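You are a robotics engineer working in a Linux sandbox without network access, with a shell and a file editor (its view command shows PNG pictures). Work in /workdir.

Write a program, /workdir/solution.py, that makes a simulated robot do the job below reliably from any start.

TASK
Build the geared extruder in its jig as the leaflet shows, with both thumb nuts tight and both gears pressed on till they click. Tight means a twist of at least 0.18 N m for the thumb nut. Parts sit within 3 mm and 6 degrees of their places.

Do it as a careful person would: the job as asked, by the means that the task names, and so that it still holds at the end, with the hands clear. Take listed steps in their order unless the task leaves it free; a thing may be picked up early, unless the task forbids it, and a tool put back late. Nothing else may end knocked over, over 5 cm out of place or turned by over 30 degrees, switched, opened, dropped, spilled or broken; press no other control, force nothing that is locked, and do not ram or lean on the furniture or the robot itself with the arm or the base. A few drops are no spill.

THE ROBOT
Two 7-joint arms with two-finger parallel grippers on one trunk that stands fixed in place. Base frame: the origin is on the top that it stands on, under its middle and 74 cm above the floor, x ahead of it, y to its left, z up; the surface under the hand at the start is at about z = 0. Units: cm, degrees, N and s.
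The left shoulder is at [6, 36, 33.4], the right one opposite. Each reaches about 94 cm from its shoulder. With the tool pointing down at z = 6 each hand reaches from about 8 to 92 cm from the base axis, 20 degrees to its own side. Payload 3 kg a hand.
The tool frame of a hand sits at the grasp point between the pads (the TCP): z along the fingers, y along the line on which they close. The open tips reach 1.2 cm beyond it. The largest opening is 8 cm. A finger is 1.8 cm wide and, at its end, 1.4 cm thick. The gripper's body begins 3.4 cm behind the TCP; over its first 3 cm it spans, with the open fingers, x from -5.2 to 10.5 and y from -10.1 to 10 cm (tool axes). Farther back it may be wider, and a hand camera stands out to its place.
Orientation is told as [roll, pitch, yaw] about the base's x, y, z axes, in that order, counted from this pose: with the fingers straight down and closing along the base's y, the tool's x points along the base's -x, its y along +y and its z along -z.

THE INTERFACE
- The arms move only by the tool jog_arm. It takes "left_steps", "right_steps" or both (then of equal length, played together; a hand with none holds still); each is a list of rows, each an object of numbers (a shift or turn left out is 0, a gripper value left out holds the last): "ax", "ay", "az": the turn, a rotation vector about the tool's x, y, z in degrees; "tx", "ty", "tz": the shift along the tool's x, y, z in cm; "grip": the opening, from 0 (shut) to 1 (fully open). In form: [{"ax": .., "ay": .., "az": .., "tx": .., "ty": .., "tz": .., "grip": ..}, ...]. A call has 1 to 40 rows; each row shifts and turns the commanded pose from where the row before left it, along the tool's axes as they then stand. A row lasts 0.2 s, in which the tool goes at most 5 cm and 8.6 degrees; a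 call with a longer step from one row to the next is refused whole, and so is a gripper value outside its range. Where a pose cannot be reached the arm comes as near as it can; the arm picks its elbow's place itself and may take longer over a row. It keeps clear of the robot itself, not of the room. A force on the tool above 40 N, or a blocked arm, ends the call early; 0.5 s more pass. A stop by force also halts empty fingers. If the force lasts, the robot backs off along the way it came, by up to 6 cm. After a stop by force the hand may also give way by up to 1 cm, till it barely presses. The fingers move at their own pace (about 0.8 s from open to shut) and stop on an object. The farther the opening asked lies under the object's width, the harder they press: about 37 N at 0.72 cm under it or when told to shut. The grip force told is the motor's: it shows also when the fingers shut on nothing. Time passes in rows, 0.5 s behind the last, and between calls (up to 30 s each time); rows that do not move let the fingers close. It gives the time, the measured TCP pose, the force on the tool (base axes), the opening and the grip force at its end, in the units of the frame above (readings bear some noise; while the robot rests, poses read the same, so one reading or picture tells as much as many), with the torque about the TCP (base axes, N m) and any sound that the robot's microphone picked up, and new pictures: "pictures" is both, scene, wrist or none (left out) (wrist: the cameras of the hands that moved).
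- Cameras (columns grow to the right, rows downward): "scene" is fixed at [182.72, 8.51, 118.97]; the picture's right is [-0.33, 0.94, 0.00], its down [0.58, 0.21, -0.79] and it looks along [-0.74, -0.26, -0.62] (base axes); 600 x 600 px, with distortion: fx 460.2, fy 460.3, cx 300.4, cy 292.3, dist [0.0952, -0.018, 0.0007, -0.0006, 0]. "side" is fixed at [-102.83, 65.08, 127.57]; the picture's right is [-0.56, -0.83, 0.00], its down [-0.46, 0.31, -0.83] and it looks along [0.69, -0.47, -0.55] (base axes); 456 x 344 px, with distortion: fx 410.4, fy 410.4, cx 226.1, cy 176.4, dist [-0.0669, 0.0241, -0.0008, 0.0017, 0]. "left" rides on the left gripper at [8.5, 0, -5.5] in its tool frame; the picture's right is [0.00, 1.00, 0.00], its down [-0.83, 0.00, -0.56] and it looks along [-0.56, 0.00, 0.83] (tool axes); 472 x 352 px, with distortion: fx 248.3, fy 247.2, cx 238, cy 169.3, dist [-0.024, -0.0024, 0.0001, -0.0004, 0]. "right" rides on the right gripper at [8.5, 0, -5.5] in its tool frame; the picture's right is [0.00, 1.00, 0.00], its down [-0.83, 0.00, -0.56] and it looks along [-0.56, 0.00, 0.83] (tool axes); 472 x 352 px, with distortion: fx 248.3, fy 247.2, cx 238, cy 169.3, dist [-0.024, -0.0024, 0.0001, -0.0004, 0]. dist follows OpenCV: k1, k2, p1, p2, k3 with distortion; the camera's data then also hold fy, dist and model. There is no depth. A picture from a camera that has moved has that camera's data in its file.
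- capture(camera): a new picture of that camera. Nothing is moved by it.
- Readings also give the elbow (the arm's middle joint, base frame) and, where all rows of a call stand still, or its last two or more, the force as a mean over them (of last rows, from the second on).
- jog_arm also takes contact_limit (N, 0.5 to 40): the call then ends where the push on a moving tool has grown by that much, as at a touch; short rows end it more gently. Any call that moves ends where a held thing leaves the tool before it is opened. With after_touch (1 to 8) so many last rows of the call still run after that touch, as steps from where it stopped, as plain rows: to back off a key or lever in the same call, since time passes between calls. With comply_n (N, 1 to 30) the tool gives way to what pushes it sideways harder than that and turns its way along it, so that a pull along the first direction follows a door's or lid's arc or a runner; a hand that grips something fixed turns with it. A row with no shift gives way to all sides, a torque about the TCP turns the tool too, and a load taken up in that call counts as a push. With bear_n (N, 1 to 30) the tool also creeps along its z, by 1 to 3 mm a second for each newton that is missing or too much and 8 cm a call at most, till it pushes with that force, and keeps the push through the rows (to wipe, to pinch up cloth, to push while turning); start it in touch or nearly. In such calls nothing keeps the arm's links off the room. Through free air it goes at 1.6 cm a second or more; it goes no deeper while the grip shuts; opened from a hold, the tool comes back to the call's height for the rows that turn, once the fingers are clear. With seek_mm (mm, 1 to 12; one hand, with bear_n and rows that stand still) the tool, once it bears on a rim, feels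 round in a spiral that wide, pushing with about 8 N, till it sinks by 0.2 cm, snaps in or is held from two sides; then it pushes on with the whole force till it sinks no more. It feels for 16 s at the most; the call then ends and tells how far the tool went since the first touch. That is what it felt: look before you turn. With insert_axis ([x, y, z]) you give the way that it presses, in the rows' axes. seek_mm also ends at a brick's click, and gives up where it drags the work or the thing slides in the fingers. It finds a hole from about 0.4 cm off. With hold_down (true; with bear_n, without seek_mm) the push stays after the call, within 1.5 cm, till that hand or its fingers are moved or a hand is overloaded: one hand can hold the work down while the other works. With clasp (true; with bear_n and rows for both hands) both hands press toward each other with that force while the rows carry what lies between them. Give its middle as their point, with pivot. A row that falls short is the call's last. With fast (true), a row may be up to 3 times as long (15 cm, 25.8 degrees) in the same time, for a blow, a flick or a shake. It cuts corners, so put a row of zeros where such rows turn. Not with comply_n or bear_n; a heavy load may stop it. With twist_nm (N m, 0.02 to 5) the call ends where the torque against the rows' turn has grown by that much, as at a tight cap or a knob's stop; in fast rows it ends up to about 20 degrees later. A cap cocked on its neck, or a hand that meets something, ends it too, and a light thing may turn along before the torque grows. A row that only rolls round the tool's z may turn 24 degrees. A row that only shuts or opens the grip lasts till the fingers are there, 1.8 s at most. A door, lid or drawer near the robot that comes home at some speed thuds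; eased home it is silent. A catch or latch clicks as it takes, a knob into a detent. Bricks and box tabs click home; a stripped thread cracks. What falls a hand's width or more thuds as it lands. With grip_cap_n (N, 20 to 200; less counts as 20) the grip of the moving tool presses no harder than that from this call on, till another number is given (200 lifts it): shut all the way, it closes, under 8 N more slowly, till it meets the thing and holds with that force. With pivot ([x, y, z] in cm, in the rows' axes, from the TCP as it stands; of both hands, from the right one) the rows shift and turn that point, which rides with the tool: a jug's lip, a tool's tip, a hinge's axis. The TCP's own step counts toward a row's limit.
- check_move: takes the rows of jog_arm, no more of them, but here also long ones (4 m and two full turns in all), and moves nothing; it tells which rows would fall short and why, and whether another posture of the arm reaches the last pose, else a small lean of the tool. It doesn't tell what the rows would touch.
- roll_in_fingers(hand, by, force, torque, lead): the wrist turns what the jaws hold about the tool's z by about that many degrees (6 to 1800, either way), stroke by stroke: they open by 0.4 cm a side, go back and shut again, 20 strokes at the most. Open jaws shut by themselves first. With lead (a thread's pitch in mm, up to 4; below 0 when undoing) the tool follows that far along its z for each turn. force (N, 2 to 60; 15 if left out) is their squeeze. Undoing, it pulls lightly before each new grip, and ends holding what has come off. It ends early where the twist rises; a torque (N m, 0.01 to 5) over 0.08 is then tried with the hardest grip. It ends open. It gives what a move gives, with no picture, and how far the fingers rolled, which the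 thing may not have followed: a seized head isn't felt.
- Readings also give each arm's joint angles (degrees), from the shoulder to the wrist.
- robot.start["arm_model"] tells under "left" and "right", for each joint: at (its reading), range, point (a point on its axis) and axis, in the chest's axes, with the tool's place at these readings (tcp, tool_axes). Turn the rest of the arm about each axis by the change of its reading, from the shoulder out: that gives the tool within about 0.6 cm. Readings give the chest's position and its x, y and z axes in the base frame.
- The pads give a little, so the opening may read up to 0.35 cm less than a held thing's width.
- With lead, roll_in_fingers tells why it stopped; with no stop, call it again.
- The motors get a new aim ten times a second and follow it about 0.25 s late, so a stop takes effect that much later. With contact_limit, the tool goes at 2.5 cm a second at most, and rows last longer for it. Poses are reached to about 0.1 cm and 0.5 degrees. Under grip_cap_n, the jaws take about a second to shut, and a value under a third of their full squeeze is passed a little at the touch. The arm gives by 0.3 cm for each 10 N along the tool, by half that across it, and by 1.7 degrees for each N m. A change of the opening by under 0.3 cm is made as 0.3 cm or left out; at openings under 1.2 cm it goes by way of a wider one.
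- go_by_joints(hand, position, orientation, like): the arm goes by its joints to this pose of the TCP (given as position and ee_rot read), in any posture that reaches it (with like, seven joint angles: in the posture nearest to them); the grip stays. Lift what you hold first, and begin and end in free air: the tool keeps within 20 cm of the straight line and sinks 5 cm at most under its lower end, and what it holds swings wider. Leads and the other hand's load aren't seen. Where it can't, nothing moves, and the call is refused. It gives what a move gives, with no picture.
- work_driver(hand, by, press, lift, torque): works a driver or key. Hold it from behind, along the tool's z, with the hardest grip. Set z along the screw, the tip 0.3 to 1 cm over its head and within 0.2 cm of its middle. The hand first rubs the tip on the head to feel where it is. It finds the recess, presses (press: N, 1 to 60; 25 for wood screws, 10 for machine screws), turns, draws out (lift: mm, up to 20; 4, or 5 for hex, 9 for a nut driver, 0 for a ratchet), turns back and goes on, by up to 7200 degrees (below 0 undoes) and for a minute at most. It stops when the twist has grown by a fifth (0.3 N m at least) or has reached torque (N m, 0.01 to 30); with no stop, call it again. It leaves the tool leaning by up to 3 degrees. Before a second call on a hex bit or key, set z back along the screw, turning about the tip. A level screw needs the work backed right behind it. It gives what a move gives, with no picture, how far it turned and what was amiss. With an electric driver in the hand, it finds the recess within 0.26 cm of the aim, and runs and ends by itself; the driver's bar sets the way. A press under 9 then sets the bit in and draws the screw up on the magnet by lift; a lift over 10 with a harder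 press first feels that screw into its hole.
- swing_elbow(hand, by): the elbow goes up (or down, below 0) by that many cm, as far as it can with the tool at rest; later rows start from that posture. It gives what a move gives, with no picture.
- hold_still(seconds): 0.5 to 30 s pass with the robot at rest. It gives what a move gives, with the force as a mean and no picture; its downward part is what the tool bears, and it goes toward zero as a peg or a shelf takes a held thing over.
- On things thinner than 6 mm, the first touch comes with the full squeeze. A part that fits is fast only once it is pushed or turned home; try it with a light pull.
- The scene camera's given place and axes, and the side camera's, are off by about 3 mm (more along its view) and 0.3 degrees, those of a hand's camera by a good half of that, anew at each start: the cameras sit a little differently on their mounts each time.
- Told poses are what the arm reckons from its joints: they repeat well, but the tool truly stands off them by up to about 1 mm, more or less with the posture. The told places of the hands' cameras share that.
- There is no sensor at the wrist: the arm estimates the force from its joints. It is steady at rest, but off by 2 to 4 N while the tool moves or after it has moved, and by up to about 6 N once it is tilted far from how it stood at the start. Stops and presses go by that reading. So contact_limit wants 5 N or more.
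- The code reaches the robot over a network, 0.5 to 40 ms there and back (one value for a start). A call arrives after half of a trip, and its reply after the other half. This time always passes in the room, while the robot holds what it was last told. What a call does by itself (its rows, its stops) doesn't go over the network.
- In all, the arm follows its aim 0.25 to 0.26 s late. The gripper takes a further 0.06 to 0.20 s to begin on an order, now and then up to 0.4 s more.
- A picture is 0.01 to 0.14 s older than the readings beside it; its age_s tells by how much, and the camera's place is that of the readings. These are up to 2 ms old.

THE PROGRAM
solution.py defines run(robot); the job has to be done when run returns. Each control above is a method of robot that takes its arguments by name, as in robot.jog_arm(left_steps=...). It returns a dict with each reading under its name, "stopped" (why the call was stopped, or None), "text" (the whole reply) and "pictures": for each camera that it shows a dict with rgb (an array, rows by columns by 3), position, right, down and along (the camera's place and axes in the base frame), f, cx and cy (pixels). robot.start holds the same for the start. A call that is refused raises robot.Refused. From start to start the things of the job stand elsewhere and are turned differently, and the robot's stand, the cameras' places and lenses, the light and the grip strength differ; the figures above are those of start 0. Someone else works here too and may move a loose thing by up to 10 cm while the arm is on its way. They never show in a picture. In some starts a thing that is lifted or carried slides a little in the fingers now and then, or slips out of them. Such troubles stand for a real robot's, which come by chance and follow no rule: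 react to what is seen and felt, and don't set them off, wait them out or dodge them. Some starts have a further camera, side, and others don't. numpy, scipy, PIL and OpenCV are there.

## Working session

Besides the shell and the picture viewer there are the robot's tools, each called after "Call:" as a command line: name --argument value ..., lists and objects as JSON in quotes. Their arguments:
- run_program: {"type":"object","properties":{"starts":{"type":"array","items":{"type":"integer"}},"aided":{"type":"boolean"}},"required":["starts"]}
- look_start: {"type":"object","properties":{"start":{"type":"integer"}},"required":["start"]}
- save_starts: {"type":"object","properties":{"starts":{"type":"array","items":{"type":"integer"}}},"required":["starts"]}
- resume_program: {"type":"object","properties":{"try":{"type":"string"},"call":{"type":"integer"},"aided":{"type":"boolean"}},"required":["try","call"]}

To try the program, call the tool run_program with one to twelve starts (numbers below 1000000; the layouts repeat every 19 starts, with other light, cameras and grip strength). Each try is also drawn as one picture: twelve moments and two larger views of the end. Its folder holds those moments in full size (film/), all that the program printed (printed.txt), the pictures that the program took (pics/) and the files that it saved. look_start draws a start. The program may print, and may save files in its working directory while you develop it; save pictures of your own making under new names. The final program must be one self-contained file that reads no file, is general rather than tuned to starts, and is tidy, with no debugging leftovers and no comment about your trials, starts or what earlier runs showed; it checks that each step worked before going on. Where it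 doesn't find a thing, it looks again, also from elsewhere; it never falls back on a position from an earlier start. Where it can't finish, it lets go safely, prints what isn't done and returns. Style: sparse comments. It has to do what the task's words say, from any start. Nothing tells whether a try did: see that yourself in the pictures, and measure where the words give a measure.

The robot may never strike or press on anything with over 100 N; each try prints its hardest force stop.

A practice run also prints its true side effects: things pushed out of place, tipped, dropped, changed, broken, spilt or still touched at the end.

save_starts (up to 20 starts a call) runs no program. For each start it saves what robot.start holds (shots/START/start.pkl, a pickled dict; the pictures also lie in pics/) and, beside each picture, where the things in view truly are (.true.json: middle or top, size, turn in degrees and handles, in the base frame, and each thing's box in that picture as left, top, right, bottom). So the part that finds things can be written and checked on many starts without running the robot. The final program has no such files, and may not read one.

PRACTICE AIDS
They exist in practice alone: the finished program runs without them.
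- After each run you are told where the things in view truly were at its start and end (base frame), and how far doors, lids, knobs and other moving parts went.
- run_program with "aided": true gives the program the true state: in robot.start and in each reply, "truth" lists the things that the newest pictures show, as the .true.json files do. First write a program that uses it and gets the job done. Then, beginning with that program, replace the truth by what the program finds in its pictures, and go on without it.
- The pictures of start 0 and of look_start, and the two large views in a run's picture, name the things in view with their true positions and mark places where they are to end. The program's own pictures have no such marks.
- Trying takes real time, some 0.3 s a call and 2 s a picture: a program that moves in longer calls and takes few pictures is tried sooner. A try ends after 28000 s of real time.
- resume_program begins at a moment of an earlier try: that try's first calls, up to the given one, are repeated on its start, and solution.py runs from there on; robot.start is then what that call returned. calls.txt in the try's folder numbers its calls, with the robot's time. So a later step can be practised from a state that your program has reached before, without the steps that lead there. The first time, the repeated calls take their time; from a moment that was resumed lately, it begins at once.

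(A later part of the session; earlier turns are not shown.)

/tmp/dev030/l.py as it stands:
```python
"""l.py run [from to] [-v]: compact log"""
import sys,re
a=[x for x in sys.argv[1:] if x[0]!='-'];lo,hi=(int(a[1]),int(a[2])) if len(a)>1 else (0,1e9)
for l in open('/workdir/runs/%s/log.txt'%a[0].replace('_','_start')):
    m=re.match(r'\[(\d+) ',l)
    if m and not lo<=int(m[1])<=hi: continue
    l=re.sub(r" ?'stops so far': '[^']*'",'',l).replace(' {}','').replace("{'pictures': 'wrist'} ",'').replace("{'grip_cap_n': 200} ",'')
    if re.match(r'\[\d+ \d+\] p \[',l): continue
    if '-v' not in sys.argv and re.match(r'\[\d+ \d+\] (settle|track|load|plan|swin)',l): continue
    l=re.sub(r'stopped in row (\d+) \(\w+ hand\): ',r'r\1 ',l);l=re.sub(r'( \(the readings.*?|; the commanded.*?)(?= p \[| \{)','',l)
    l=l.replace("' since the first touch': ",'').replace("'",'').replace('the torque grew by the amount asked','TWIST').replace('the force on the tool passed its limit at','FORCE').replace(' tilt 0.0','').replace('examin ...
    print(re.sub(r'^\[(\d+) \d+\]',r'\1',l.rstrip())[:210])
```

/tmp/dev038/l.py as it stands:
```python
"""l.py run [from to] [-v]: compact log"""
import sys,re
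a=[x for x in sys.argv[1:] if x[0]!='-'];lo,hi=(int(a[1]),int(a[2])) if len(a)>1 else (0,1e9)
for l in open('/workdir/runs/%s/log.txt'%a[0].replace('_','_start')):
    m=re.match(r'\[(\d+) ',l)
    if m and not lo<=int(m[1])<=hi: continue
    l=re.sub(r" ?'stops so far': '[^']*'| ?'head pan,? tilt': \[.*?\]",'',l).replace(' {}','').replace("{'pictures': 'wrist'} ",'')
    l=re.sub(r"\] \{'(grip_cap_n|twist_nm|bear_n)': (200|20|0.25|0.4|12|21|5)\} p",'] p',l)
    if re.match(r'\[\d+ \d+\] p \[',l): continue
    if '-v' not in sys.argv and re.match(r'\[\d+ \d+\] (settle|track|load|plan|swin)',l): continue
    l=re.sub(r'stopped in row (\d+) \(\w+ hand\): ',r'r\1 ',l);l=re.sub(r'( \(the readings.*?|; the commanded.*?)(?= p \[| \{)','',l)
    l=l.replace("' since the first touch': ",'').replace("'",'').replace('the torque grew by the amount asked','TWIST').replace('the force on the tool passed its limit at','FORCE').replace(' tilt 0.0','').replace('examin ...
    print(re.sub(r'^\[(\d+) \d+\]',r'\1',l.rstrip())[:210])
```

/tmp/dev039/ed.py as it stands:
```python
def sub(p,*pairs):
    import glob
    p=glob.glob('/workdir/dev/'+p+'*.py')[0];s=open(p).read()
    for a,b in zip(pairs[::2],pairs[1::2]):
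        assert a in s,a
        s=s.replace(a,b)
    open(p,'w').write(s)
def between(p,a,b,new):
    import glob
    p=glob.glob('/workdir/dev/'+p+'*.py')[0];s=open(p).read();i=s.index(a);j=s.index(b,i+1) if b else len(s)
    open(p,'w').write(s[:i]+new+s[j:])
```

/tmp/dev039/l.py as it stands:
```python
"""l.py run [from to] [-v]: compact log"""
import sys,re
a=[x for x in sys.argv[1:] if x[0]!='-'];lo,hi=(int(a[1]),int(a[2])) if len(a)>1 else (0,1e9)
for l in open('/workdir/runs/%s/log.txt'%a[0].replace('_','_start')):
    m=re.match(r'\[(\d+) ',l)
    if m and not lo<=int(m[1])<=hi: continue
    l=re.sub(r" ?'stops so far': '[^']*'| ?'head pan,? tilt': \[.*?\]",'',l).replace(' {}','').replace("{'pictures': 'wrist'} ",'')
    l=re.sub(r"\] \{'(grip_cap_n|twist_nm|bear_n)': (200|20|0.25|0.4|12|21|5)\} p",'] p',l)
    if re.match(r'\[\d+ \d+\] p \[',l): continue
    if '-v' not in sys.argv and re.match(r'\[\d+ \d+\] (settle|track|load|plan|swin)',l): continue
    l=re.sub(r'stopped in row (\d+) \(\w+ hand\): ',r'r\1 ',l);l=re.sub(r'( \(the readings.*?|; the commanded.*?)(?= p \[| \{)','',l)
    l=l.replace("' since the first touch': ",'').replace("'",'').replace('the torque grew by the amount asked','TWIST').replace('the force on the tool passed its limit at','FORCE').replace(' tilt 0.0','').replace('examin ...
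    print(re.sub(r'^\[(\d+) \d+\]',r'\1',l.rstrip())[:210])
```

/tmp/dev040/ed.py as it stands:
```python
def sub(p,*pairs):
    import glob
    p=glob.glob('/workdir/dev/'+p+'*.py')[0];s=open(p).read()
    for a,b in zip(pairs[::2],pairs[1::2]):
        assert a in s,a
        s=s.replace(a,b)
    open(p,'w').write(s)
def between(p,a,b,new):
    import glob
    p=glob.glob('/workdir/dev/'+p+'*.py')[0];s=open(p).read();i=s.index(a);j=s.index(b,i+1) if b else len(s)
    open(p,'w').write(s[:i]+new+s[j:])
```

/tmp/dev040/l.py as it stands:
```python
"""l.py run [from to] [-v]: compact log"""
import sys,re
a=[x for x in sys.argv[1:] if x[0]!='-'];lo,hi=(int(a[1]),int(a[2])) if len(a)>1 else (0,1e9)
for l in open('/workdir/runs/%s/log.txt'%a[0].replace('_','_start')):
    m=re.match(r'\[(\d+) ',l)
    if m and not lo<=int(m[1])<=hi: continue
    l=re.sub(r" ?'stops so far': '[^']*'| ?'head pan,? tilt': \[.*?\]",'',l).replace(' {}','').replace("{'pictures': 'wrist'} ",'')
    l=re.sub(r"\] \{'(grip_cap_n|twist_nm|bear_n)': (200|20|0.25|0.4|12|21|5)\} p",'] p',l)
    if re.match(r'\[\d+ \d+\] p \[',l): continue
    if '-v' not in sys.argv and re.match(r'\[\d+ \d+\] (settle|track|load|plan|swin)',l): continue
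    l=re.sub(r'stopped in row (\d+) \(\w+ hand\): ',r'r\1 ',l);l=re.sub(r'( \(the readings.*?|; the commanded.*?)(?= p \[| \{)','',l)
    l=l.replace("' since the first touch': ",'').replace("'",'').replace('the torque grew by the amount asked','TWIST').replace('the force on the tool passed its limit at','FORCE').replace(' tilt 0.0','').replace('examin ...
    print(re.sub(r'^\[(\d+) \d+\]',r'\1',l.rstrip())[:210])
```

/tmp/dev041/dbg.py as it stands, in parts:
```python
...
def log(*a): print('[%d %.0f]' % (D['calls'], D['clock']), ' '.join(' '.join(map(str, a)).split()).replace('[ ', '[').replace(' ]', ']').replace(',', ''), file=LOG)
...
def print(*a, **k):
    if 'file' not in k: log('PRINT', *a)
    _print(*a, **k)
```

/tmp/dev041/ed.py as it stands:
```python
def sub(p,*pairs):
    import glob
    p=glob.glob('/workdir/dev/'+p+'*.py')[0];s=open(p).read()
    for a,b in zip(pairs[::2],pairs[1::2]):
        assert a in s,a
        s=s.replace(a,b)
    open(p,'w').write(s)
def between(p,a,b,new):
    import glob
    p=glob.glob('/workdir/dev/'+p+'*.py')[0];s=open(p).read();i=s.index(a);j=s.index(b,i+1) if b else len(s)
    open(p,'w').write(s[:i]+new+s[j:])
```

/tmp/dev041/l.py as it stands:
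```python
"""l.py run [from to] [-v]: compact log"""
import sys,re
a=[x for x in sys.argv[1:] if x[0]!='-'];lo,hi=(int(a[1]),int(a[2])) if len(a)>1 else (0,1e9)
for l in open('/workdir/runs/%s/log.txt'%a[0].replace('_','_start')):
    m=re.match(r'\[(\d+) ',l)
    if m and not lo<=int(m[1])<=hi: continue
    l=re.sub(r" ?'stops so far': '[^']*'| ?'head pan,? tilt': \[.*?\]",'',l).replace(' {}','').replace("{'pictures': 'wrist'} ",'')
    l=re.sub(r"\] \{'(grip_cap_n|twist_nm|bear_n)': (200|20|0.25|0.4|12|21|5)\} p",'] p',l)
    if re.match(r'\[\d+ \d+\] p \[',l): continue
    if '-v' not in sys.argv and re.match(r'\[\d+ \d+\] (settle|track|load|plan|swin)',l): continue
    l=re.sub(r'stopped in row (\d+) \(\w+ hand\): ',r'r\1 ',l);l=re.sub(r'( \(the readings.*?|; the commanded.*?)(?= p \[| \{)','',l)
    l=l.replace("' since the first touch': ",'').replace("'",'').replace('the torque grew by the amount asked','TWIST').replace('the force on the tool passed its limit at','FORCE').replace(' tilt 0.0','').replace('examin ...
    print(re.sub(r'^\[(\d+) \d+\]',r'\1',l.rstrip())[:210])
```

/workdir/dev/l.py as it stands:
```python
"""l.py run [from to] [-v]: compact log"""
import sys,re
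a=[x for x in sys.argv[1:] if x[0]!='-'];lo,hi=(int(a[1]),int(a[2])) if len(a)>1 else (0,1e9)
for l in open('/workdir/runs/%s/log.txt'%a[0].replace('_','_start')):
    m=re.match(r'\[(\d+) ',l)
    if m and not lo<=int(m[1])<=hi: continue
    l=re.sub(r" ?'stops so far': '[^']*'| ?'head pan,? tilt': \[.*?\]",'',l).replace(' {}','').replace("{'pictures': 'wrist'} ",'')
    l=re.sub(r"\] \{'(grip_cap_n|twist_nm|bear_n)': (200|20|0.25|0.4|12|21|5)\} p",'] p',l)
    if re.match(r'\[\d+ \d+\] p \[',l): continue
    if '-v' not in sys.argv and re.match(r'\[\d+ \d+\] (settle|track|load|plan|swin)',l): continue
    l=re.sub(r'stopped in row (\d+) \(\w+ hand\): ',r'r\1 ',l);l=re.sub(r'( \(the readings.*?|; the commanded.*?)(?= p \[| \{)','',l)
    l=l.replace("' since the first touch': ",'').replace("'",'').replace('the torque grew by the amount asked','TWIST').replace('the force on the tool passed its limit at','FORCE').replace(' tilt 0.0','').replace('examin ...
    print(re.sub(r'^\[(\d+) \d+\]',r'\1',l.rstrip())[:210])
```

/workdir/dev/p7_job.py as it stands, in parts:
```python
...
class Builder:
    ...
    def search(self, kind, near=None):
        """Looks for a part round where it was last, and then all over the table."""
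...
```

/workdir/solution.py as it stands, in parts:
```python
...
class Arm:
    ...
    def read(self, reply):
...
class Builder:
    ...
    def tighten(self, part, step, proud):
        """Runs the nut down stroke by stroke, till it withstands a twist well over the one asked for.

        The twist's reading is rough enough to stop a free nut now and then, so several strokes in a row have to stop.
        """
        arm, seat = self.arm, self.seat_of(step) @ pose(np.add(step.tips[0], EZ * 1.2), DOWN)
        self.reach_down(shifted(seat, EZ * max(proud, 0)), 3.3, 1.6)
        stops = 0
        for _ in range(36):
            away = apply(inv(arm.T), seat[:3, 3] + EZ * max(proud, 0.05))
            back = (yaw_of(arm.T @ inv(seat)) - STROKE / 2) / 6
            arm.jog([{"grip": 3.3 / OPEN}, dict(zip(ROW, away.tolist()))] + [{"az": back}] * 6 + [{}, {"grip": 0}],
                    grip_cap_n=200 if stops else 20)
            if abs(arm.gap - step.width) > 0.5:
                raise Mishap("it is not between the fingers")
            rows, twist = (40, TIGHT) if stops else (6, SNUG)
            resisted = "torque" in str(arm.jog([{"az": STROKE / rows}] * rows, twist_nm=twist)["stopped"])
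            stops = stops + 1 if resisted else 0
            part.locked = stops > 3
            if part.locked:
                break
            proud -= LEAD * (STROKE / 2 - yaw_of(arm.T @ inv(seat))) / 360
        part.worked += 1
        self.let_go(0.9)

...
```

```bash
cd /workdir; python3 - <<'E'
import glob,re
for f in sorted(glob.glob('runs/044_start*/log.txt')):
    out=[]
    for l in open(f):
        if '>> tighten' in l: out.append('\n     ')
        m=re.search(r'NUT (\S+) (\S+) hand (\S+) ?(?:\((\S+) (\S+)\))?',l)
        if m: out.append('%s%s:%s@%s'%('s' if m[1]=='0.25' else 'H' if m[2]=='stop' else 'free',m[3],(m[4] or '?').split('.')[0],(m[5] or '?')[-1]))
    print(f[14:17],*out)
E
grep -h "crack" runs/044_start*/log.txt | head; grep -B6 -A3 "FORCE\|passed its limit" runs/044_start182/log.txt | cut -c1-220; python3 dev/l.py 044_165 | grep -B12 -A8 "met something" | cut -c1-200
```

```text
165 
      s16:12@8 free-58:-104@8 s-7:-119@6 H-17:-174@6 H28:-175@6 H24:-178@6 
      s12:98@0 free-58:-18@0 s4:71@9 free-58:-44@9 s-29:129@7 free-58:10@7 s10:-37@7 free-58:-154@7 s-56:-123@6 free-57:-159@6 s37:-159@6 H43:-159@6 H43:-159@6 H41:-159@6
174 
      s-27:41@0 free-58:-78@9 s-15:-107@6 free-58:137@6 s2:100@6 H9:77@6 H54:77@6 H48:71@6 
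      s-2:149@0 free-58:33@0 s6:5@8 free-58:-112@8 s-41:161@6 free-58:45@6 s-57:-69@6 H44:-69@6 H33:-79@6 H26:-85@6
175 
      s6:-151@6 H42:-160@6 H42:-160@6 H41:-161@6 
      s44:175@1 free-58:54@0 s-14:-126@0 free-58:118@0 s-35:50@8 free-58:-67@8 s46:43@7 free-58:-75@7 s22:167@6 H24:137@6 H57:137@6 H57:137@6
176 
      s-58:55@0 free-58:-62@9 s-12:41@6 free-58:-78@6 s7:130@6 H52:123@6 H48:117@6 H48:117@6 
      s31:-88@0 free-58:156@9 s11:-107@7 free-58:138@6 s43:-82@6 H35:-103@6 H54:-103@6 H51:-106@6
177 
      s-26:-48@6 H52:-53@6 H56:-56@6 H56:-56@6 
      s23:-53@0 free-58:-170@9 s31:47@9 free-58:-69@9 s22:37@7 free-58:-80@7 s-47:-56@6 H38:-74@6 H35:-77@6 H35:-77@6
178 
      s17:-5@6 H43:-22@6 H45:-22@6 H45:-22@6 
      s26:-3@8 free-58:-124@8 s-45:174@6 H52:168@6 H54:167@6 H53:166@6
179 
      s-20:-64@6 H31:-81@6 H54:-80@6 H23:-89@6 
      s-56:-102@6 H24:-132@6 H24:-132@6 H56:-133@6
180 
      s18:93@1 free-58:-24@1 s-47:-5@0 free-58:-126@0 s-52:124@9 free-58:9@9 s-36:-15@6 H52:-16@6 H50:-17@6 H49:-18@6 
      s25:-130@6 H24:-133@6 H14:-142@6 H57:-145@6
181 
      s6:-16@0 free-58:-126@9 s-24:-2@6 H55:-7@6 H56:-10@6 H56:-11@6 
      s-46:-62@1 free-58:-172@0 s34:48@0 free-58:-69@0 s-50:108@7 free-58:-7@7 s30:10@6 H24:2@6 H52:2@6 H20:-2@6
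182 
      s13:28@7 free-58:-87@7 s23:135@6 H-5:108@6 H40:108@6 H40:108@6 
      s13:-60@8 free-58:-172@8 s14:48@6 H42:30@6 H52:29@6 H51:29@6
183 
      s-27:-17@9 free-58:-132@9 s41:-89@6 H31:-117@6 H40:-117@6 H35:-121@6 
      s34:-123@6 H20:-136@6 H57:-137@6 H58:-137@6
184 
      s-5:-160@6 H40:-163@6 H24:-177@6 H56:-177@6 
      s52:137@0 free-58:21@0 s25:-126@6 H21:-136@6 H57:-138@6 H54:-143@6
[70 212] examine bearing 0.80 [46.48 6.05 3.15] yaw 4.0 tilt 0.0 | true [46.5 6.1 3.5] yaw -110.0 tilt 1 err [-0.02 -0.05 0.05]
[70 212] MISFIT [0.07 0.15 0.] kit [-1.24 0.02 2.35] yaw 3.9 tilt 0.0
[70 212] >> press
[73 223] settle [-1 -6 -1 2]
[73 223] settle
[76 230] {'bear_n': 30} p [46.43 5.95 5.02] F [-10.0 6.5 30.1] Tz 0.12 gap 1.23
[77 231] {'bear_n': 1} STOP:stopped in row 3 (left hand): the force on the tool passed its limit at 40 N (the readings are from after the stop); the commanded pose is now the mea p [46.4 5.98 5.06] F [-1.8 -0.4 1.0] Tz 0
[83 241] track frame 0.61 moved [0.06 -0.02 0.] 0.0
[83 241] examine bearing 0.80 [46.54 6.02 3.09] yaw -0.1 tilt 0.0 | true [46.5 6.0 3.4] yaw -110.0 tilt 0 err [0.04 0.02 0.09]
[83 241] MISFIT [0.06 0.09 0.] kit [-1.25 0. 2.29] yaw -0.1 tilt 0.0
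514 {bear_n: 21} {heard: snap} p [46.01 5.89 9.24] F [-7.0 3.1 21.1] Tz 0.07 gap 0.0
515 {bear_n: 30} p [46.03 5.87 9.23] F [-9.5 4.9 29.1] Tz 0.07 gap 0.0
516 {bear_n: 1} p [45.94 5.98 9.26] F [-1.7 0.1 0.3] Tz 0.0 gap 0.0
522 ex small gear 0.67 [46.04 5.9 6.] yaw 0.0 | true [46.1 5.9 7.0] yaw 0.0 tilt 0 err [-0.04 -0. 0.05]
522 MISFIT [0.04 0.1 0.] kit [3.28 -0.04 5.2] yaw 0.5
522 === STEP 13 large gear real 3508
527 ex large gear 0.72 [9.96 7.45 0.8] yaw 14.4 | true [10.0 7.5 1.9] yaw -107.0 tilt 0 err [-0.04 -0.05 -0.05]
528 { as far as the arm can: "row 17 (row 17: the arm would meet the robots body; short by 0.2 cm and 7.0 degrees)"} p [10.04 7.51 6.45] F [0.2 0.2 1.5] Tz 0.2 gap 7.98 [67.3 15.9 14.7 148.2 -13.8 17.
531 { as far as the arm can: "row 3 (row 3: the arm would meet the robots body; short by 0.3 cm and 4.0 degrees)"} p [10.04 7.51 6.44] F [0.1 0.4 1.7] Tz 0.18 gap 3.77 [67.4 15.9 14.7 148.2 -13.7 17.0
532 { as far as the arm can: "row 3 (row 3: the arm would meet the robots body; short by 0.3 cm and 4.0 degrees)"} p [10.04 7.51 6.44] F [0.0 0.4 1.8] Tz 0.18 gap 3.77 [67.4 15.9 14.7 148.2 -13.7 17.0
533 { as far as the arm can: "row 3 (row 3: the arm would meet the robots body; short by 0.4 cm and 3.0 degrees)"} p [10.04 7.51 6.44] F [0.1 0.4 1.7] Tz 0.18 gap 3.77 [67.4 15.9 14.7 148.2 -13.7 17.0
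534 { as far as the arm can: "row 3 (row 3: the arm would meet the robots body; short by 0.4 cm and 3.0 degrees)"} p [10.04 7.51 6.44] F [0.1 0.4 1.9] Tz 0.19 gap 3.77 [67.4 15.9 14.7 148.2 -13.7 17.0
534 PRINT large gear: the fingers met something beside it
534 >> recover
541 ex large gear 0.74 [9.94 7.47 0.8] yaw 99.2 | true [10.0 7.5 1.9] yaw -107.0 tilt 0 err [-0.06 -0.03 -0.05]
553 inserted None at [0.07 -0.02 0.27] yaw -0.2 tilt 0.1
560 ex large gear 0.74 [41.46 5.93 6.15] yaw -0.7 | true [41.5 5.9 7.1] yaw 89.0 tilt 0 err [-0.04 0.03 0.1]
560 MISFIT [0.1 0.25 0.] kit [-1.28 -0.15 5.35] yaw -0.1
560 >> press
565 {bear_n: 21} {heard: snap} p [41.44 6.14 9.23] F [-2.7 -3.1 22.0] Tz 0.23 gap 1.2
566 {bear_n: 30} p [41.49 6.19 9.24] F [-5.0 -5.0 30.8] Tz 0.22 gap 1.22
```

```bash
cd /workdir && python3 - <<'E'
exec(open('dev/ed.py').read())
sub('p7','''        """Runs the nut down stroke by stroke, till it withstands a twist well over the one asked for.

        The twist's reading is rough enough to stop a free nut now and then, so several strokes in a row have to stop.
        """''','''        """Runs the nut down till it is snug, and then withstands well over the twist asked for in three strokes on end."""''')
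E
python3 dev/mk.py final && md5sum solution.py && cp solution.py /tmp/final045.py; sed -n 1,22p solution.py; grep -n "#" solution.py | cut -c1-150 | grep -v "# ----" ; awk 'length>125' solution.py | wc -l; grep -n "open(\|pickle\|truth\|sleep" solution.py
```

```text
1864 lines
loads; undefined: set()
8e17bf468df058df7f2df1fd2f165888  solution.py
"""Builds the geared extruder in its jig, guided by the two wrist cameras. Units: cm, degrees, N."""
from collections import namedtuple
from functools import lru_cache, partial
from itertools import product

import cv2
import numpy as np
from scipy.spatial import ConvexHull
from scipy.spatial.transform import Rotation

EX, EY, EZ = np.eye(3)
DOWN = np.diag([-1.0, 1.0, -1.0])


# ---------------------------------------------------------------- poses

def rot(vector):
    return Rotation.from_rotvec(np.asarray(vector, float), degrees=True).as_matrix()


def rotvec(R):
    return Rotation.from_matrix(R[:3, :3]).as_rotvec(degrees=True)
206:# The kit's axes: origin under the frame's middle, x toward the motor's end, y toward FRONT.
268:    s.box(-24, 24, -29.6, -0.1, -0.4, -0.1, at=slope, edges="")  # a margin: its ends are seldom in view
386:        self.leans = [rot(S[:3, 0] * 15) for S in spins(4)] if squat else []  # from these it falls back to rest
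436:        self.seat = None  # its pose in the kit's axes, once it is built in
437:        self.placed = False  # whether it was felt to go onto a stud or a shaft, and so stands upright
438:        self.worked = 0  # how often it was pressed or tightened where it is
439:        self.locked = False  # whether it has clicked home or withstood the twist
782:        for radius, top in ((4.5, 6), (2.5, pole)):  # the robot's camera pole
1024:        self.load = self.held = self.width = None  # the part in the fingers, its pose in the tool's axes, its width
1074:        if self.side == "right":  # this arm reaches over the leaflet
1167:ROLLS = (0, -12, 12)  # the jaws square up a part that they meet this much askew
1266:# seat: the part's place in the kit's axes; on: the step whose part it goes onto; entry: how high over the seat it
1267:# meets that; short: how high over the seat the fingers let go; width, yaws, tips: how they may hold it;
1268:# press: the point on the part, the opening and the force with which the finger tips press it home.
1297:# The leaflet's order. A step that is named again is looked over again, since later work can shift its part.
1302:SNUG, TIGHT = 0.25, 0.4  # N m
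1344:        relief = Relief(self.world.bodies(arm.load) if self.world else [], pole=6)  # the arm itself avoids the pole
1488:        if step.kind is WHEEL:  # its teeth go between those of the small gear
1640:            if step.kind is NUT and away[2] < step.entry + 0.4:  # its thread takes at a touch, and would lift the kit
1767:        if step.kind is NUT or (step.kind is SPRING and proud < 0.12):  # it has no room to lean
1849:                    self.world.parts.remove(part)  # it may have been mistaken
0
```

Call:
run_program --starts '[185,186,187,188,189,190,191,192,193,194,195,196]' --aided false

```text
start 185: the program ran to its end; ended at 1630 s after 641 calls; force stops 0; side effects: none; picture: runs/045_start185/film.png
truly, at the start (base frame, cm): extruder motor middle [67.9, -15.3, 4.0], turned -88.0 degrees; sealed bearing middle [75.7, -3.0, 2.0], turned 180.0 degrees; drive shaft middle [64.2, -3.0, 3.4], turned 180.0 degrees; idler arm middle [62.2, -10.7, 1.8], turned 90.0 degrees; sealed bearing middle [70.2, -3.0, 2.0], turned 180.0 degrees; idler spring middle [78.9, 2.7, 1.4], turned -83.0 degrees; filament guide middle [55.2, -14.9, 1.8], turned -91.0 degrees; cover plate middle [47.7, -9.0, 2.1], turned -180.0 degrees; thumb nut middle [44.4, -15.4, 1.6], turned 123.0 degrees; thumb nut middle [43.0, 12.9, 1.6], turned -27.0 degrees; small gear middle [26.8, 7.8, 1.9], turned 158.0 degrees; large gear middle [17.4, 13.6, 1.9], turned -151.0 degrees; extruder leaflet middle [45.0, -30.9, 13.3], turned 180.0 degrees; extruder frame middle [47.7, 6.0, 3.6], turned -180.0 degrees; extruder kit board middle [47.7, -1.5, 1.0], turned -180.0 degrees
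truly, at the end (base frame, cm): extruder motor middle [51.1, 5.9, 4.5], turned 90.0 degrees; sealed bearing middle [44.4, 6.0, 4.2], turned 111.0 degrees; drive shaft middle [46.5, 6.0, 5.5], turned 107.0 degrees; idler arm middle [44.1, 6.8, 4.0], turned -180.0 degrees; sealed bearing middle [46.5, 6.0, 3.4], turned 113.0 degrees; idler spring middle [42.2, 8.1, 3.6], turned 0.0 degrees; filament guide middle [46.0, 8.7, 4.0], turned 180.0 degrees; cover plate middle [47.8, 6.0, 5.5], turned 180.0 degrees; thumb nut middle [54.4, 5.9, 6.6], turned -10.0 degrees; thumb nut middle [41.3, 6.0, 6.6], turned 24.0 degrees; small gear middle [51.1, 5.9, 7.0], turned -98.0 degrees; large gear middle [46.5, 6.0, 7.0], turned 90.0 degrees; extruder leaflet middle [45.0, -30.9, 13.3], turned 180.0 degrees
motor: it is no longer where it was
small gear: it sticks short of its seat
small gear: it sticks short of its seat
small gear: it sticks short of its seat
small gear: it sticks short of its seat
small gear: it sticks short of its seat
small gear: it sticks short of its seat
The extruder is built.

start 186: the program ran to its end; ended at 1397 s after 547 calls; force stops 0; side effects: none; picture: runs/045_start186/film.png
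truly, at the start (base frame, cm): extruder motor middle [40.7, -1.3, 4.0], turned -176.0 degrees; sealed bearing middle [75.7, -3.0, 2.0], turned 180.0 degrees; drive shaft middle [64.2, -3.0, 3.4], turned 180.0 degrees; idler arm middle [73.1, 10.1, 2.0], turned -32.0 degrees; sealed bearing middle [70.2, -3.0, 2.0], turned 180.0 degrees; idler spring middle [65.5, 7.0, 1.4], turned -72.0 degrees; filament guide middle [66.0, -7.8, 1.8], turned 56.0 degrees; cover plate middle [47.7, -9.0, 2.1], turned -180.0 degrees; thumb nut middle [20.4, -15.3, 1.6], turned -149.0 degrees; thumb nut middle [56.6, 12.9, 1.6], turned -156.0 degrees; small gear middle [49.0, -15.0, 1.9], turned 93.0 degrees; large gear middle [20.3, -6.1, 1.9], turned 170.0 degrees; extruder leaflet middle [45.2, -31.1, 13.3], turned 178.0 degrees; extruder kit board middle [47.7, -1.5, 1.0], turned -180.0 degrees; extruder frame middle [47.7, 6.0, 3.6], turned -180.0 degrees
truly, at the end (base frame, cm): extruder motor middle [50.9, 5.8, 4.5], turned -90.0 degrees; sealed bearing middle [44.4, 5.9, 4.2], turned 118.0 degrees; drive shaft middle [46.5, 5.8, 5.5], turned -105.0 degrees; idler arm middle [44.1, 6.6, 4.0], turned 179.0 degrees; sealed bearing middle [46.5, 5.8, 3.4], turned -109.0 degrees; idler spring middle [42.1, 8.0, 3.6], turned 180.0 degrees; filament guide middle [45.9, 8.6, 4.0], turned 180.0 degrees; cover plate middle [47.8, 5.9, 5.5], turned 180.0 degrees; thumb nut middle [54.3, 5.9, 6.6], turned -71.0 degrees; thumb nut middle [41.2, 5.9, 6.6], turned -120.0 degrees; small gear middle [50.9, 5.8, 7.0], turned -160.0 degrees; large gear middle [46.5, 5.8, 7.0], turned -70.0 degrees; extruder leaflet middle [45.2, -31.1, 13.3], turned 178.0 degrees
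The extruder is built.

start 187: the program ran to its end; ended at 1506 s after 592 calls; force stops 0; side effects: none; picture: runs/045_start187/film.png
truly, at the start (base frame, cm): extruder motor middle [41.6, 14.9, 4.0], turned -174.0 degrees; sealed bearing middle [75.7, -3.0, 2.0], turned -180.0 degrees; drive shaft middle [64.2, -3.0, 3.4], turned 180.0 degrees; idler arm middle [75.0, -19.5, 1.6], turned -60.0 degrees; sealed bearing middle [70.2, -3.0, 2.0], turned -180.0 degrees; idler spring middle [63.3, 1.6, 1.4], turned 30.0 degrees; filament guide middle [71.3, 11.0, 1.8], turned 128.0 degrees; cover plate middle [47.7, -9.0, 2.1], turned -180.0 degrees; thumb nut middle [34.1, 12.6, 1.6], turned 84.0 degrees; thumb nut middle [15.9, 1.1, 1.6], turned 122.0 degrees; small gear middle [27.9, 2.0, 1.9], turned 13.0 degrees; large gear middle [26.8, -13.2, 1.9], turned 176.0 degrees; extruder leaflet middle [49.1, -31.5, 13.3], turned -179.0 degrees; extruder frame middle [47.7, 6.0, 3.6], turned -180.0 degrees; extruder kit board middle [47.7, -1.5, 1.0], turned -180.0 degrees
truly, at the end (base frame, cm): extruder motor middle [50.9, 6.0, 4.5], turned -90.0 degrees; sealed bearing middle [44.4, 6.1, 4.2], turned 103.0 degrees; drive shaft middle [46.4, 6.1, 5.5], turned -17.0 degrees; idler arm middle [44.0, 6.8, 4.0], turned 179.0 degrees; sealed bearing middle [46.4, 6.1, 3.4], turned -29.0 degrees; idler spring middle [42.2, 8.1, 3.6], turned -1.0 degrees; filament guide middle [45.9, 8.8, 4.0], turned 180.0 degrees; cover plate middle [47.7, 6.1, 5.5], turned 180.0 degrees; thumb nut middle [41.2, 6.1, 6.6], turned 116.0 degrees; thumb nut middle [54.3, 6.0, 6.6], turned 142.0 degrees; small gear middle [50.9, 6.0, 7.0], turned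 -112.0 degrees; large gear middle [46.4, 6.1, 7.0], turned -65.0 degrees; extruder leaflet middle [49.1, -31.5, 13.3], turned -179.0 degrees
idler arm: it slipped out of the fingers
idler arm: it slipped out of the fingers
The extruder is built.

start 188: the program ran to its end; ended at 1432 s after 552 calls; force stops 0; side effects: none; picture: runs/045_start188/film.png
truly, at the start (base frame, cm): extruder motor middle [54.0, 14.6, 4.0], turned -95.0 degrees; sealed bearing middle [75.7, -3.0, 2.0], turned 180.0 degrees; drive shaft middle [64.2, -3.0, 3.4], turned 180.0 degrees; idler arm middle [58.7, -12.2, 1.8], turned -10.0 degrees; sealed bearing middle [70.2, -3.0, 2.0], turned 180.0 degrees; idler spring middle [79.1, -9.3, 1.4], turned 96.0 degrees; filament guide middle [68.6, 11.6, 1.8], turned -37.0 degrees; cover plate middle [47.7, -9.0, 2.1], turned -180.0 degrees; thumb nut middle [35.5, -11.4, 1.6], turned -99.0 degrees; thumb nut middle [15.9, -13.8, 1.6], turned 84.0 degrees; small gear middle [37.6, -0.3, 1.9], turned -109.0 degrees; large gear middle [17.0, 6.9, 1.9], turned -86.0 degrees; extruder leaflet middle [49.8, -30.7, 13.3], turned 179.0 degrees; extruder frame middle [47.7, 6.0, 3.6], turned -180.0 degrees; extruder kit board middle [47.7, -1.5, 1.0], turned -180.0 degrees
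truly, at the end (base frame, cm): extruder motor middle [51.0, 6.1, 4.5], turned 0.0 degrees; sealed bearing middle [44.4, 6.0, 4.2], turned 115.0 degrees; drive shaft middle [46.5, 6.0, 5.5], turned -107.0 degrees; idler arm middle [44.1, 6.8, 4.0], turned 180.0 degrees; sealed bearing middle [46.5, 6.0, 3.4], turned -94.0 degrees; idler spring middle [42.1, 8.1, 3.6], turned 180.0 degrees; filament guide middle [46.0, 8.8, 4.0], turned 180.0 degrees; cover plate middle [47.8, 6.1, 5.5], turned -180.0 degrees; thumb nut middle [41.3, 6.1, 6.6], turned -41.0 degrees; thumb nut middle [54.4, 6.0, 6.6], turned 115.0 degrees; small gear middle [51.0, 6.1, 7.0], turned 160.0 degrees; large gear middle [46.5, 6.0, 7.0], turned 158.0 degrees; extruder leaflet middle [49.8, -30.7, 13.3], turned 179.0 degrees
The extruder is built.

start 189: the program ran to its end; ended at 1351 s after 530 calls; force stops 0; side effects: none; picture: runs/045_start189/film.png
truly, at the start (base frame, cm): extruder motor middle [53.0, 14.3, 4.0], turned -41.0 degrees; sealed bearing middle [75.7, -3.0, 2.0], turned -180.0 degrees; drive shaft middle [64.2, -3.0, 3.4], turned -180.0 degrees; idler arm middle [76.4, 8.6, 2.6], turned -146.0 degrees; sealed bearing middle [70.2, -3.0, 2.0], turned -180.0 degrees; idler spring middle [76.8, -9.6, 1.4], turned -6.0 degrees; filament guide middle [59.8, 0.9, 1.8], turned -128.0 degrees; cover plate middle [47.7, -9.0, 2.1], turned -180.0 degrees; thumb nut middle [59.9, 6.7, 1.6], turned -89.0 degrees; thumb nut middle [38.3, -14.2, 1.6], turned 170.0 degrees; small gear middle [32.3, -6.4, 1.9], turned 93.0 degrees; large gear middle [19.9, -7.0, 1.9], turned 162.0 degrees; extruder leaflet middle [45.6, -31.3, 13.3], turned 180.0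 degrees; extruder frame middle [47.7, 6.0, 3.6], turned -180.0 degrees; extruder kit board middle [47.7, -1.5, 1.0], turned -180.0 degrees
truly, at the end (base frame, cm): extruder motor middle [51.0, 5.8, 4.5], turned 90.0 degrees; sealed bearing middle [44.5, 5.9, 4.2], turned 106.0 degrees; drive shaft middle [46.6, 5.9, 5.5], turned -98.0 degrees; idler arm middle [44.2, 6.6, 4.0], turned 177.0 degrees; sealed bearing middle [46.5, 5.9, 3.4], turned -114.0 degrees; idler spring middle [42.2, 8.0, 3.6], turned 0.0 degrees; filament guide middle [46.0, 8.7, 4.0], turned 180.0 degrees; cover plate middle [47.8, 5.9, 5.5], turned 180.0 degrees; thumb nut middle [41.3, 5.9, 6.6], turned -128.0 degrees; thumb nut middle [54.4, 5.9, 6.6], turned 48.0 degrees; small gear middle [51.0, 5.8, 7.0], turned -158.0 degrees; large gear middle [46.6, 5.9, 7.0], turned -81.0 degrees; extruder leaflet middle [45.6, -31.3, 13.3], turned 180.0 degrees
motor: it slipped out of the fingers
The extruder is built.

start 190: the program ran to its end; ended at 1512 s after 581 calls; force stops 0; side effects: none; picture: runs/045_start190/film.png
truly, at the start (base frame, cm): extruder motor middle [72.5, 13.0, 4.0], turned -129.0 degrees; sealed bearing middle [75.7, -3.0, 2.0], turned 180.0 degrees; drive shaft middle [64.2, -3.0, 3.4], turned 180.0 degrees; idler arm middle [73.0, -14.5, 1.8], turned 103.0 degrees; sealed bearing middle [70.2, -3.0, 2.0], turned 180.0 degrees; idler spring middle [77.8, 6.7, 1.4], turned -98.0 degrees; filament guide middle [38.6, -1.7, 1.8], turned -112.0 degrees; cover plate middle [47.7, -9.0, 2.1], turned -180.0 degrees; thumb nut middle [14.9, 1.4, 1.6], turned 125.0 degrees; thumb nut middle [22.8, -0.8, 1.6], turned 141.0 degrees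; small gear middle [15.5, -12.4, 1.9], turned 83.0 degrees; large gear middle [29.5, -10.7, 1.9], turned -111.0 degrees; extruder leaflet middle [47.5, -30.2, 13.3], turned 180.0 degrees; extruder frame middle [47.7, 6.0, 3.6], turned -180.0 degrees; extruder kit board middle [47.7, -1.5, 1.0], turned -180.0 degrees; blue network lead middle [93.0, 12.8, 0.3]
truly, at the end (base frame, cm): extruder motor middle [51.0, 6.1, 4.5], turned -90.0 degrees; sealed bearing middle [44.5, 6.1, 4.2], turned 111.0 degrees; drive shaft middle [46.5, 6.0, 5.5], turned -97.0 degrees; idler arm middle [44.2, 6.8, 4.0], turned 178.0 degrees; sealed bearing middle [46.5, 6.0, 3.4], turned -110.0 degrees; idler spring middle [42.3, 8.2, 3.6], turned 0.0 degrees; cover plate middle [47.8, 6.0, 5.5], turned 180.0 degrees; thumb nut middle [54.4, 6.0, 6.6], turned 145.0 degrees; thumb nut middle [41.3, 6.1, 6.6], turned 165.0 degrees; small gear middle [51.0, 6.1, 7.0], turned 0.0 degrees; large gear middle [46.5, 6.0, 7.0], turned 156.0 degrees; extruder leaflet middle [47.5, -30.2, 13.3], turned 180.0 degrees
idler arm: the fingers met something beside it
The extruder is built.

start 191: the program ran to its end; ended at 1319 s after 527 calls; force stops 0; side effects: none; picture: runs/045_start191/film.png
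truly, at the start (base frame, cm): extruder motor middle [40.8, -2.3, 4.0], turned -130.0 degrees; sealed bearing middle [75.7, -3.0, 2.0], turned -180.0 degrees; drive shaft middle [64.2, -3.0, 3.4], turned -180.0 degrees; idler arm middle [64.7, -10.1, 1.8], turned 173.0 degrees; sealed bearing middle [70.2, -3.0, 2.0], turned -180.0 degrees; idler spring middle [80.3, -12.2, 1.4], turned -8.0 degrees; filament guide middle [67.4, 14.6, 1.8], turned 55.0 degrees; cover plate middle [47.7, -9.0, 2.1], turned -180.0 degrees; thumb nut middle [25.7, 11.4, 1.6], turned 50.0 degrees; thumb nut middle [55.2, 13.9, 1.6], turned 146.0 degrees; small gear middle [46.3, -16.8, 1.9], turned 135.0 degrees; large gear middle [33.9, 12.0, 1.9], turned -109.0 degrees; extruder leaflet middle [50.7, -30.3, 13.3], turned -178.0 degrees; extruder kit board middle [47.7, -1.5, 1.0], turned -180.0 degrees; extruder frame middle [47.7, 6.0, 3.6], turned -180.0 degrees
truly, at the end (base frame, cm): extruder motor middle [51.0, 6.0, 4.5], turned -1.0 degrees; sealed bearing middle [44.4, 6.0, 4.2], turned 118.0 degrees; drive shaft middle [46.4, 5.9, 5.5], turned -104.0 degrees; idler arm middle [44.1, 6.7, 4.0], turned 179.0 degrees; idler spring middle [42.1, 8.1, 3.6], turned 0.0 degrees; filament guide middle [45.9, 8.7, 4.0], turned 180.0 degrees; cover plate middle [47.7, 6.0, 5.5], turned 180.0 degrees; thumb nut middle [54.3, 5.9, 6.6], turned 79.0 degrees; thumb nut middle [41.2, 6.0, 6.6], turned -149.0 degrees; small gear middle [51.0, 6.0, 7.0], turned -130.0 degrees; large gear middle [46.4, 5.9, 7.0], turned -23.0 degrees; extruder leaflet middle [50.7, -30.3, 13.3], turned -178.0 degrees
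The extruder is built.

start 192: the program ran to its end; ended at 1351 s after 537 calls; force stops 0; side effects: none; picture: runs/045_start192/film.png
truly, at the start (base frame, cm): extruder motor middle [60.6, -10.5, 4.0], turned -153.0 degrees; sealed bearing middle [75.7, -3.0, 2.0], turned -180.0 degrees; drive shaft middle [64.2, -3.0, 3.4], turned -180.0 degrees; idler arm middle [80.8, 3.1, 1.8], turned 154.0 degrees; sealed bearing middle [70.2, -3.0, 2.0], turned -180.0 degrees; idler spring middle [52.8, 13.0, 1.4], turned -93.0 degrees; filament guide middle [76.0, -11.9, 1.8], turned -158.0 degrees; cover plate middle [47.7, -9.0, 2.1], turned -180.0 degrees; thumb nut middle [42.8, -16.2, 1.6], turned -103.0 degrees; thumb nut middle [19.8, 11.5, 1.6], turned -120.0 degrees; small gear middle [20.1, 6.1, 1.9], turned -83.0 degrees; large gear middle [31.7, -5.6, 1.9], turned 44.0 degrees; extruder leaflet middle [47.7, -29.5, 13.3], turned -180.0 degrees; extruder frame middle [47.7, 6.0, 3.6], turned -180.0 degrees
truly, at the end (base frame, cm): extruder motor middle [51.0, 6.1, 4.5], turned -91.0 degrees; idler arm middle [44.2, 6.7, 4.0], turned 178.0 degrees; cover plate middle [47.8, 6.0, 5.5], turned -180.0 degrees; thumb nut middle [41.3, 6.0, 6.6], turned 153.0 degrees; thumb nut middle [54.4, 6.0, 6.6], turned -113.0 degrees; small gear middle [51.0, 6.1, 7.0], turned 157.0 degrees; large gear middle [46.6, 6.0, 7.0], turned -45.0 degrees; extruder leaflet middle [47.7, -29.5, 13.3], turned -180.0 degrees
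The extruder is built.

start 193: the program ran to its end; ended at 1469 s after 570 calls; force stops 1, the hardest at 40 N; side effects: none; picture: runs/045_start193/film.png
truly, at the start (base frame, cm): extruder motor middle [69.6, -15.2, 4.0], turned -33.0 degrees; sealed bearing middle [75.7, -3.0, 2.0], turned -180.0 degrees; drive shaft middle [64.2, -3.0, 3.4], turned 180.0 degrees; idler arm middle [79.3, 14.2, 1.8], turned 123.0 degrees; sealed bearing middle [70.2, -3.0, 2.0], turned -180.0 degrees; idler spring middle [56.0, 0.5, 1.4], turned 63.0 degrees; filament guide middle [46.0, -14.9, 1.8], turned -123.0 degrees; cover plate middle [47.7, -9.0, 2.1], turned -180.0 degrees; thumb nut middle [14.6, 10.9, 1.6], turned 42.0 degrees; thumb nut middle [24.2, -16.6, 1.6], turned -136.0 degrees; small gear middle [41.1, -3.1, 1.9], turned 45.0 degrees; large gear middle [13.5, -8.4, 1.8], turned 71.0 degrees; extruder leaflet middle [46.1, -30.7, 13.3], turned -178.0 degrees; extruder frame middle [47.7, 6.0, 3.6], turned -180.0 degrees; extruder kit board middle [47.7, -1.5, 1.0], turned -180.0 degrees
truly, at the end (base frame, cm): extruder motor middle [51.0, 6.0, 4.5], turned 89.0 degrees; sealed bearing middle [44.5, 6.0, 4.2], turned 108.0 degrees; drive shaft middle [46.5, 5.9, 5.5], turned -106.0 degrees; idler arm middle [44.2, 6.7, 4.0], turned 177.0 degrees; sealed bearing middle [46.5, 5.9, 3.4], turned -117.0 degrees; idler spring middle [42.2, 8.1, 3.6], turned 180.0 degrees; filament guide middle [45.9, 8.7, 4.0], turned 180.0 degrees; cover plate middle [47.8, 6.0, 5.5], turned 180.0 degrees; thumb nut middle [41.3, 6.0, 6.6], turned 56.0 degrees; thumb nut middle [54.4, 6.0, 6.6], turned -98.0 degrees; small gear middle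 [51.0, 5.9, 7.0], turned -32.0 degrees; large gear middle [46.5, 5.9, 7.0], turned 47.0 degrees; extruder leaflet middle [46.1, -30.7, 13.3], turned -178.0 degrees
The extruder is built.

start 194: the program ran to its end; ended at 1508 s after 602 calls; force stops 1, the hardest at 44 N; side effects: none; picture: runs/045_start194/film.png
truly, at the start (base frame, cm): extruder motor middle [59.5, -10.0, 4.0], turned 158.0 degrees; sealed bearing middle [75.7, -3.0, 2.0], turned 180.0 degrees; drive shaft middle [64.2, -3.0, 3.4], turned 180.0 degrees; idler arm middle [78.0, -15.2, 1.8], turned -130.0 degrees; sealed bearing middle [70.2, -3.0, 2.0], turned 180.0 degrees; idler spring middle [65.9, -11.0, 1.4], turned -15.0 degrees; filament guide middle [85.1, 0.2, 1.0], turned -64.0 degrees; cover plate middle [47.7, -9.0, 2.1], turned -180.0 degrees; thumb nut middle [32.1, 13.3, 1.6], turned 163.0 degrees; thumb nut middle [42.9, -14.6, 1.6], turned -97.0 degrees; small gear middle [19.8, -14.9, 1.9], turned -129.0 degrees; large gear middle [44.3, 14.9, 1.9], turned 16.0 degrees; extruder leaflet middle [44.4, -30.3, 13.3], turned 180.0 degrees; extruder frame middle [47.7, 6.0, 3.6], turned -180.0 degrees; extruder kit board middle [47.7, -1.5, 1.0], turned -180.0 degrees
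truly, at the end (base frame, cm): extruder motor middle [51.0, 5.9, 4.5], turned -89.0 degrees; sealed bearing middle [44.4, 6.0, 4.2], turned 117.0 degrees; drive shaft middle [46.5, 5.9, 5.5], turned -107.0 degrees; idler arm middle [44.0, 6.7, 4.0], turned 180.0 degrees; idler spring middle [42.1, 7.9, 3.6], turned 0.0 degrees; filament guide middle [46.0, 8.7, 4.0], turned -180.0 degrees; cover plate middle [47.7, 6.0, 5.5], turned 180.0 degrees; thumb nut middle [41.2, 5.9, 6.6], turned -147.0 degrees; thumb nut middle [54.3, 6.0, 6.6], turned 124.0 degrees; small gear middle [51.0, 5.9, 7.0], turned -24.0 degrees; large gear middle [46.5, 5.9, 7.0], turned 87.0 degrees; extruder leaflet middle [44.4, -30.3, 13.3], turned 180.0 degrees
small gear: it is no longer where it was
The extruder is built.

start 195: the program ran to its end; ended at 1530 s after 595 calls; force stops 0; side effects: none; picture: runs/045_start195/film.png
truly, at the start (base frame, cm): extruder motor middle [52.4, 15.0, 4.0], turned -69.0 degrees; sealed bearing middle [75.7, -3.0, 2.0], turned 180.0 degrees; drive shaft middle [64.2, -3.0, 3.4], turned 180.0 degrees; idler arm middle [84.8, 7.5, 1.2], turned -19.0 degrees; sealed bearing middle [70.2, -3.0, 2.0], turned 180.0 degrees; idler spring middle [66.1, 10.1, 1.7], turned -74.0 degrees; filament guide middle [65.5, -10.5, 1.8], turned -146.0 degrees; cover plate middle [47.7, -9.0, 2.1], turned -180.0 degrees; thumb nut middle [27.9, -1.3, 1.6], turned 172.0 degrees; thumb nut middle [37.9, 13.4, 1.6], turned -28.0 degrees; small gear middle [30.8, -8.0, 1.9], turned -78.0 degrees; large gear middle [18.2, 13.0, 1.9], turned -87.0 degrees; extruder leaflet middle [47.4, -29.9, 13.3], turned -179.0 degrees; extruder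 frame middle [47.7, 6.0, 3.6], turned -180.0 degrees; extruder kit board middle [47.7, -1.5, 1.0], turned -180.0 degrees; blue network lead middle [93.0, 12.8, 0.3]
truly, at the end (base frame, cm): extruder motor middle [51.0, 6.2, 4.5], turned 0.0 degrees; idler arm middle [44.1, 6.9, 4.0], turned 179.0 degrees; filament guide middle [46.0, 8.9, 4.0], turned 179.0 degrees; cover plate middle [47.7, 6.2, 5.5], turned 180.0 degrees; thumb nut middle [54.3, 6.1, 6.6], turned -119.0 degrees; thumb nut middle [41.2, 6.1, 6.6], turned 11.0 degrees; small gear middle [51.0, 6.2, 7.0], turned -161.0 degrees; large gear middle [46.5, 6.1, 7.0], turned 154.0 degrees; extruder leaflet middle [47.4, -29.9, 13.3], turned -179.0 degrees
spring: it slipped out of the fingers
filament guide: it slipped out of the fingers
The extruder is built.

start 196: the program ran to its end; ended at 1328 s after 518 calls; force stops 0; side effects: none; picture: runs/045_start196/film.png
truly, at the start (base frame, cm): extruder motor middle [65.6, 12.3, 4.0], turned -95.0 degrees; sealed bearing middle [75.7, -3.0, 2.0], turned -180.0 degrees; drive shaft middle [64.2, -3.0, 3.4], turned -180.0 degrees; idler arm middle [58.0, 15.0, 1.8], turned 10.0 degrees; sealed bearing middle [70.2, -3.0, 2.0], turned -180.0 degrees; idler spring middle [61.8, 0.1, 1.4], turned -6.0 degrees; filament guide middle [60.5, -13.2, 1.8], turned -123.0 degrees; cover plate middle [47.7, -9.0, 2.1], turned -180.0 degrees; thumb nut middle [42.0, -2.8, 1.6], turned -112.0 degrees; thumb nut middle [36.1, -14.4, 1.6], turned 47.0 degrees; small gear middle [52.8, 13.9, 1.9], turned -46.0 degrees; large gear middle [19.1, -8.3, 1.9], turned 145.0 degrees; extruder leaflet middle [50.0, -31.6, 13.3],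 turned -180.0 degrees; extruder kit board middle [47.7, -1.5, 1.0], turned -180.0 degrees; extruder frame middle [47.7, 6.0, 3.6], turned -180.0 degrees; blue network lead middle [93.0, 12.9, 0.3]
truly, at the end (base frame, cm): extruder motor middle [51.0, 6.0, 4.5], turned 0.0 degrees; sealed bearing middle [44.4, 5.9, 4.2], turned 117.0 degrees; drive shaft middle [46.5, 6.0, 5.5], turned -97.0 degrees; idler arm middle [44.1, 6.7, 4.0], turned 179.0 degrees; sealed bearing middle [46.5, 6.0, 3.4], turned -114.0 degrees; idler spring middle [42.2, 7.9, 3.6], turned 0.0 degrees; filament guide middle [45.9, 8.7, 4.0], turned -180.0 degrees; cover plate middle [47.8, 5.9, 5.5], turned -180.0 degrees; thumb nut middle [41.2, 6.0, 6.6], turned -60.0 degrees; thumb nut middle [54.3, 6.0, 6.6], turned -66.0 degrees; small gear middle [51.0, 6.0, 7.0], turned 30.0 degrees; large gear middle [46.5, 6.0, 7.0], turned -100.0 degrees; extruder leaflet middle [50.0, -31.6, 13.3], turned -180.0 degrees
The extruder is built.
```

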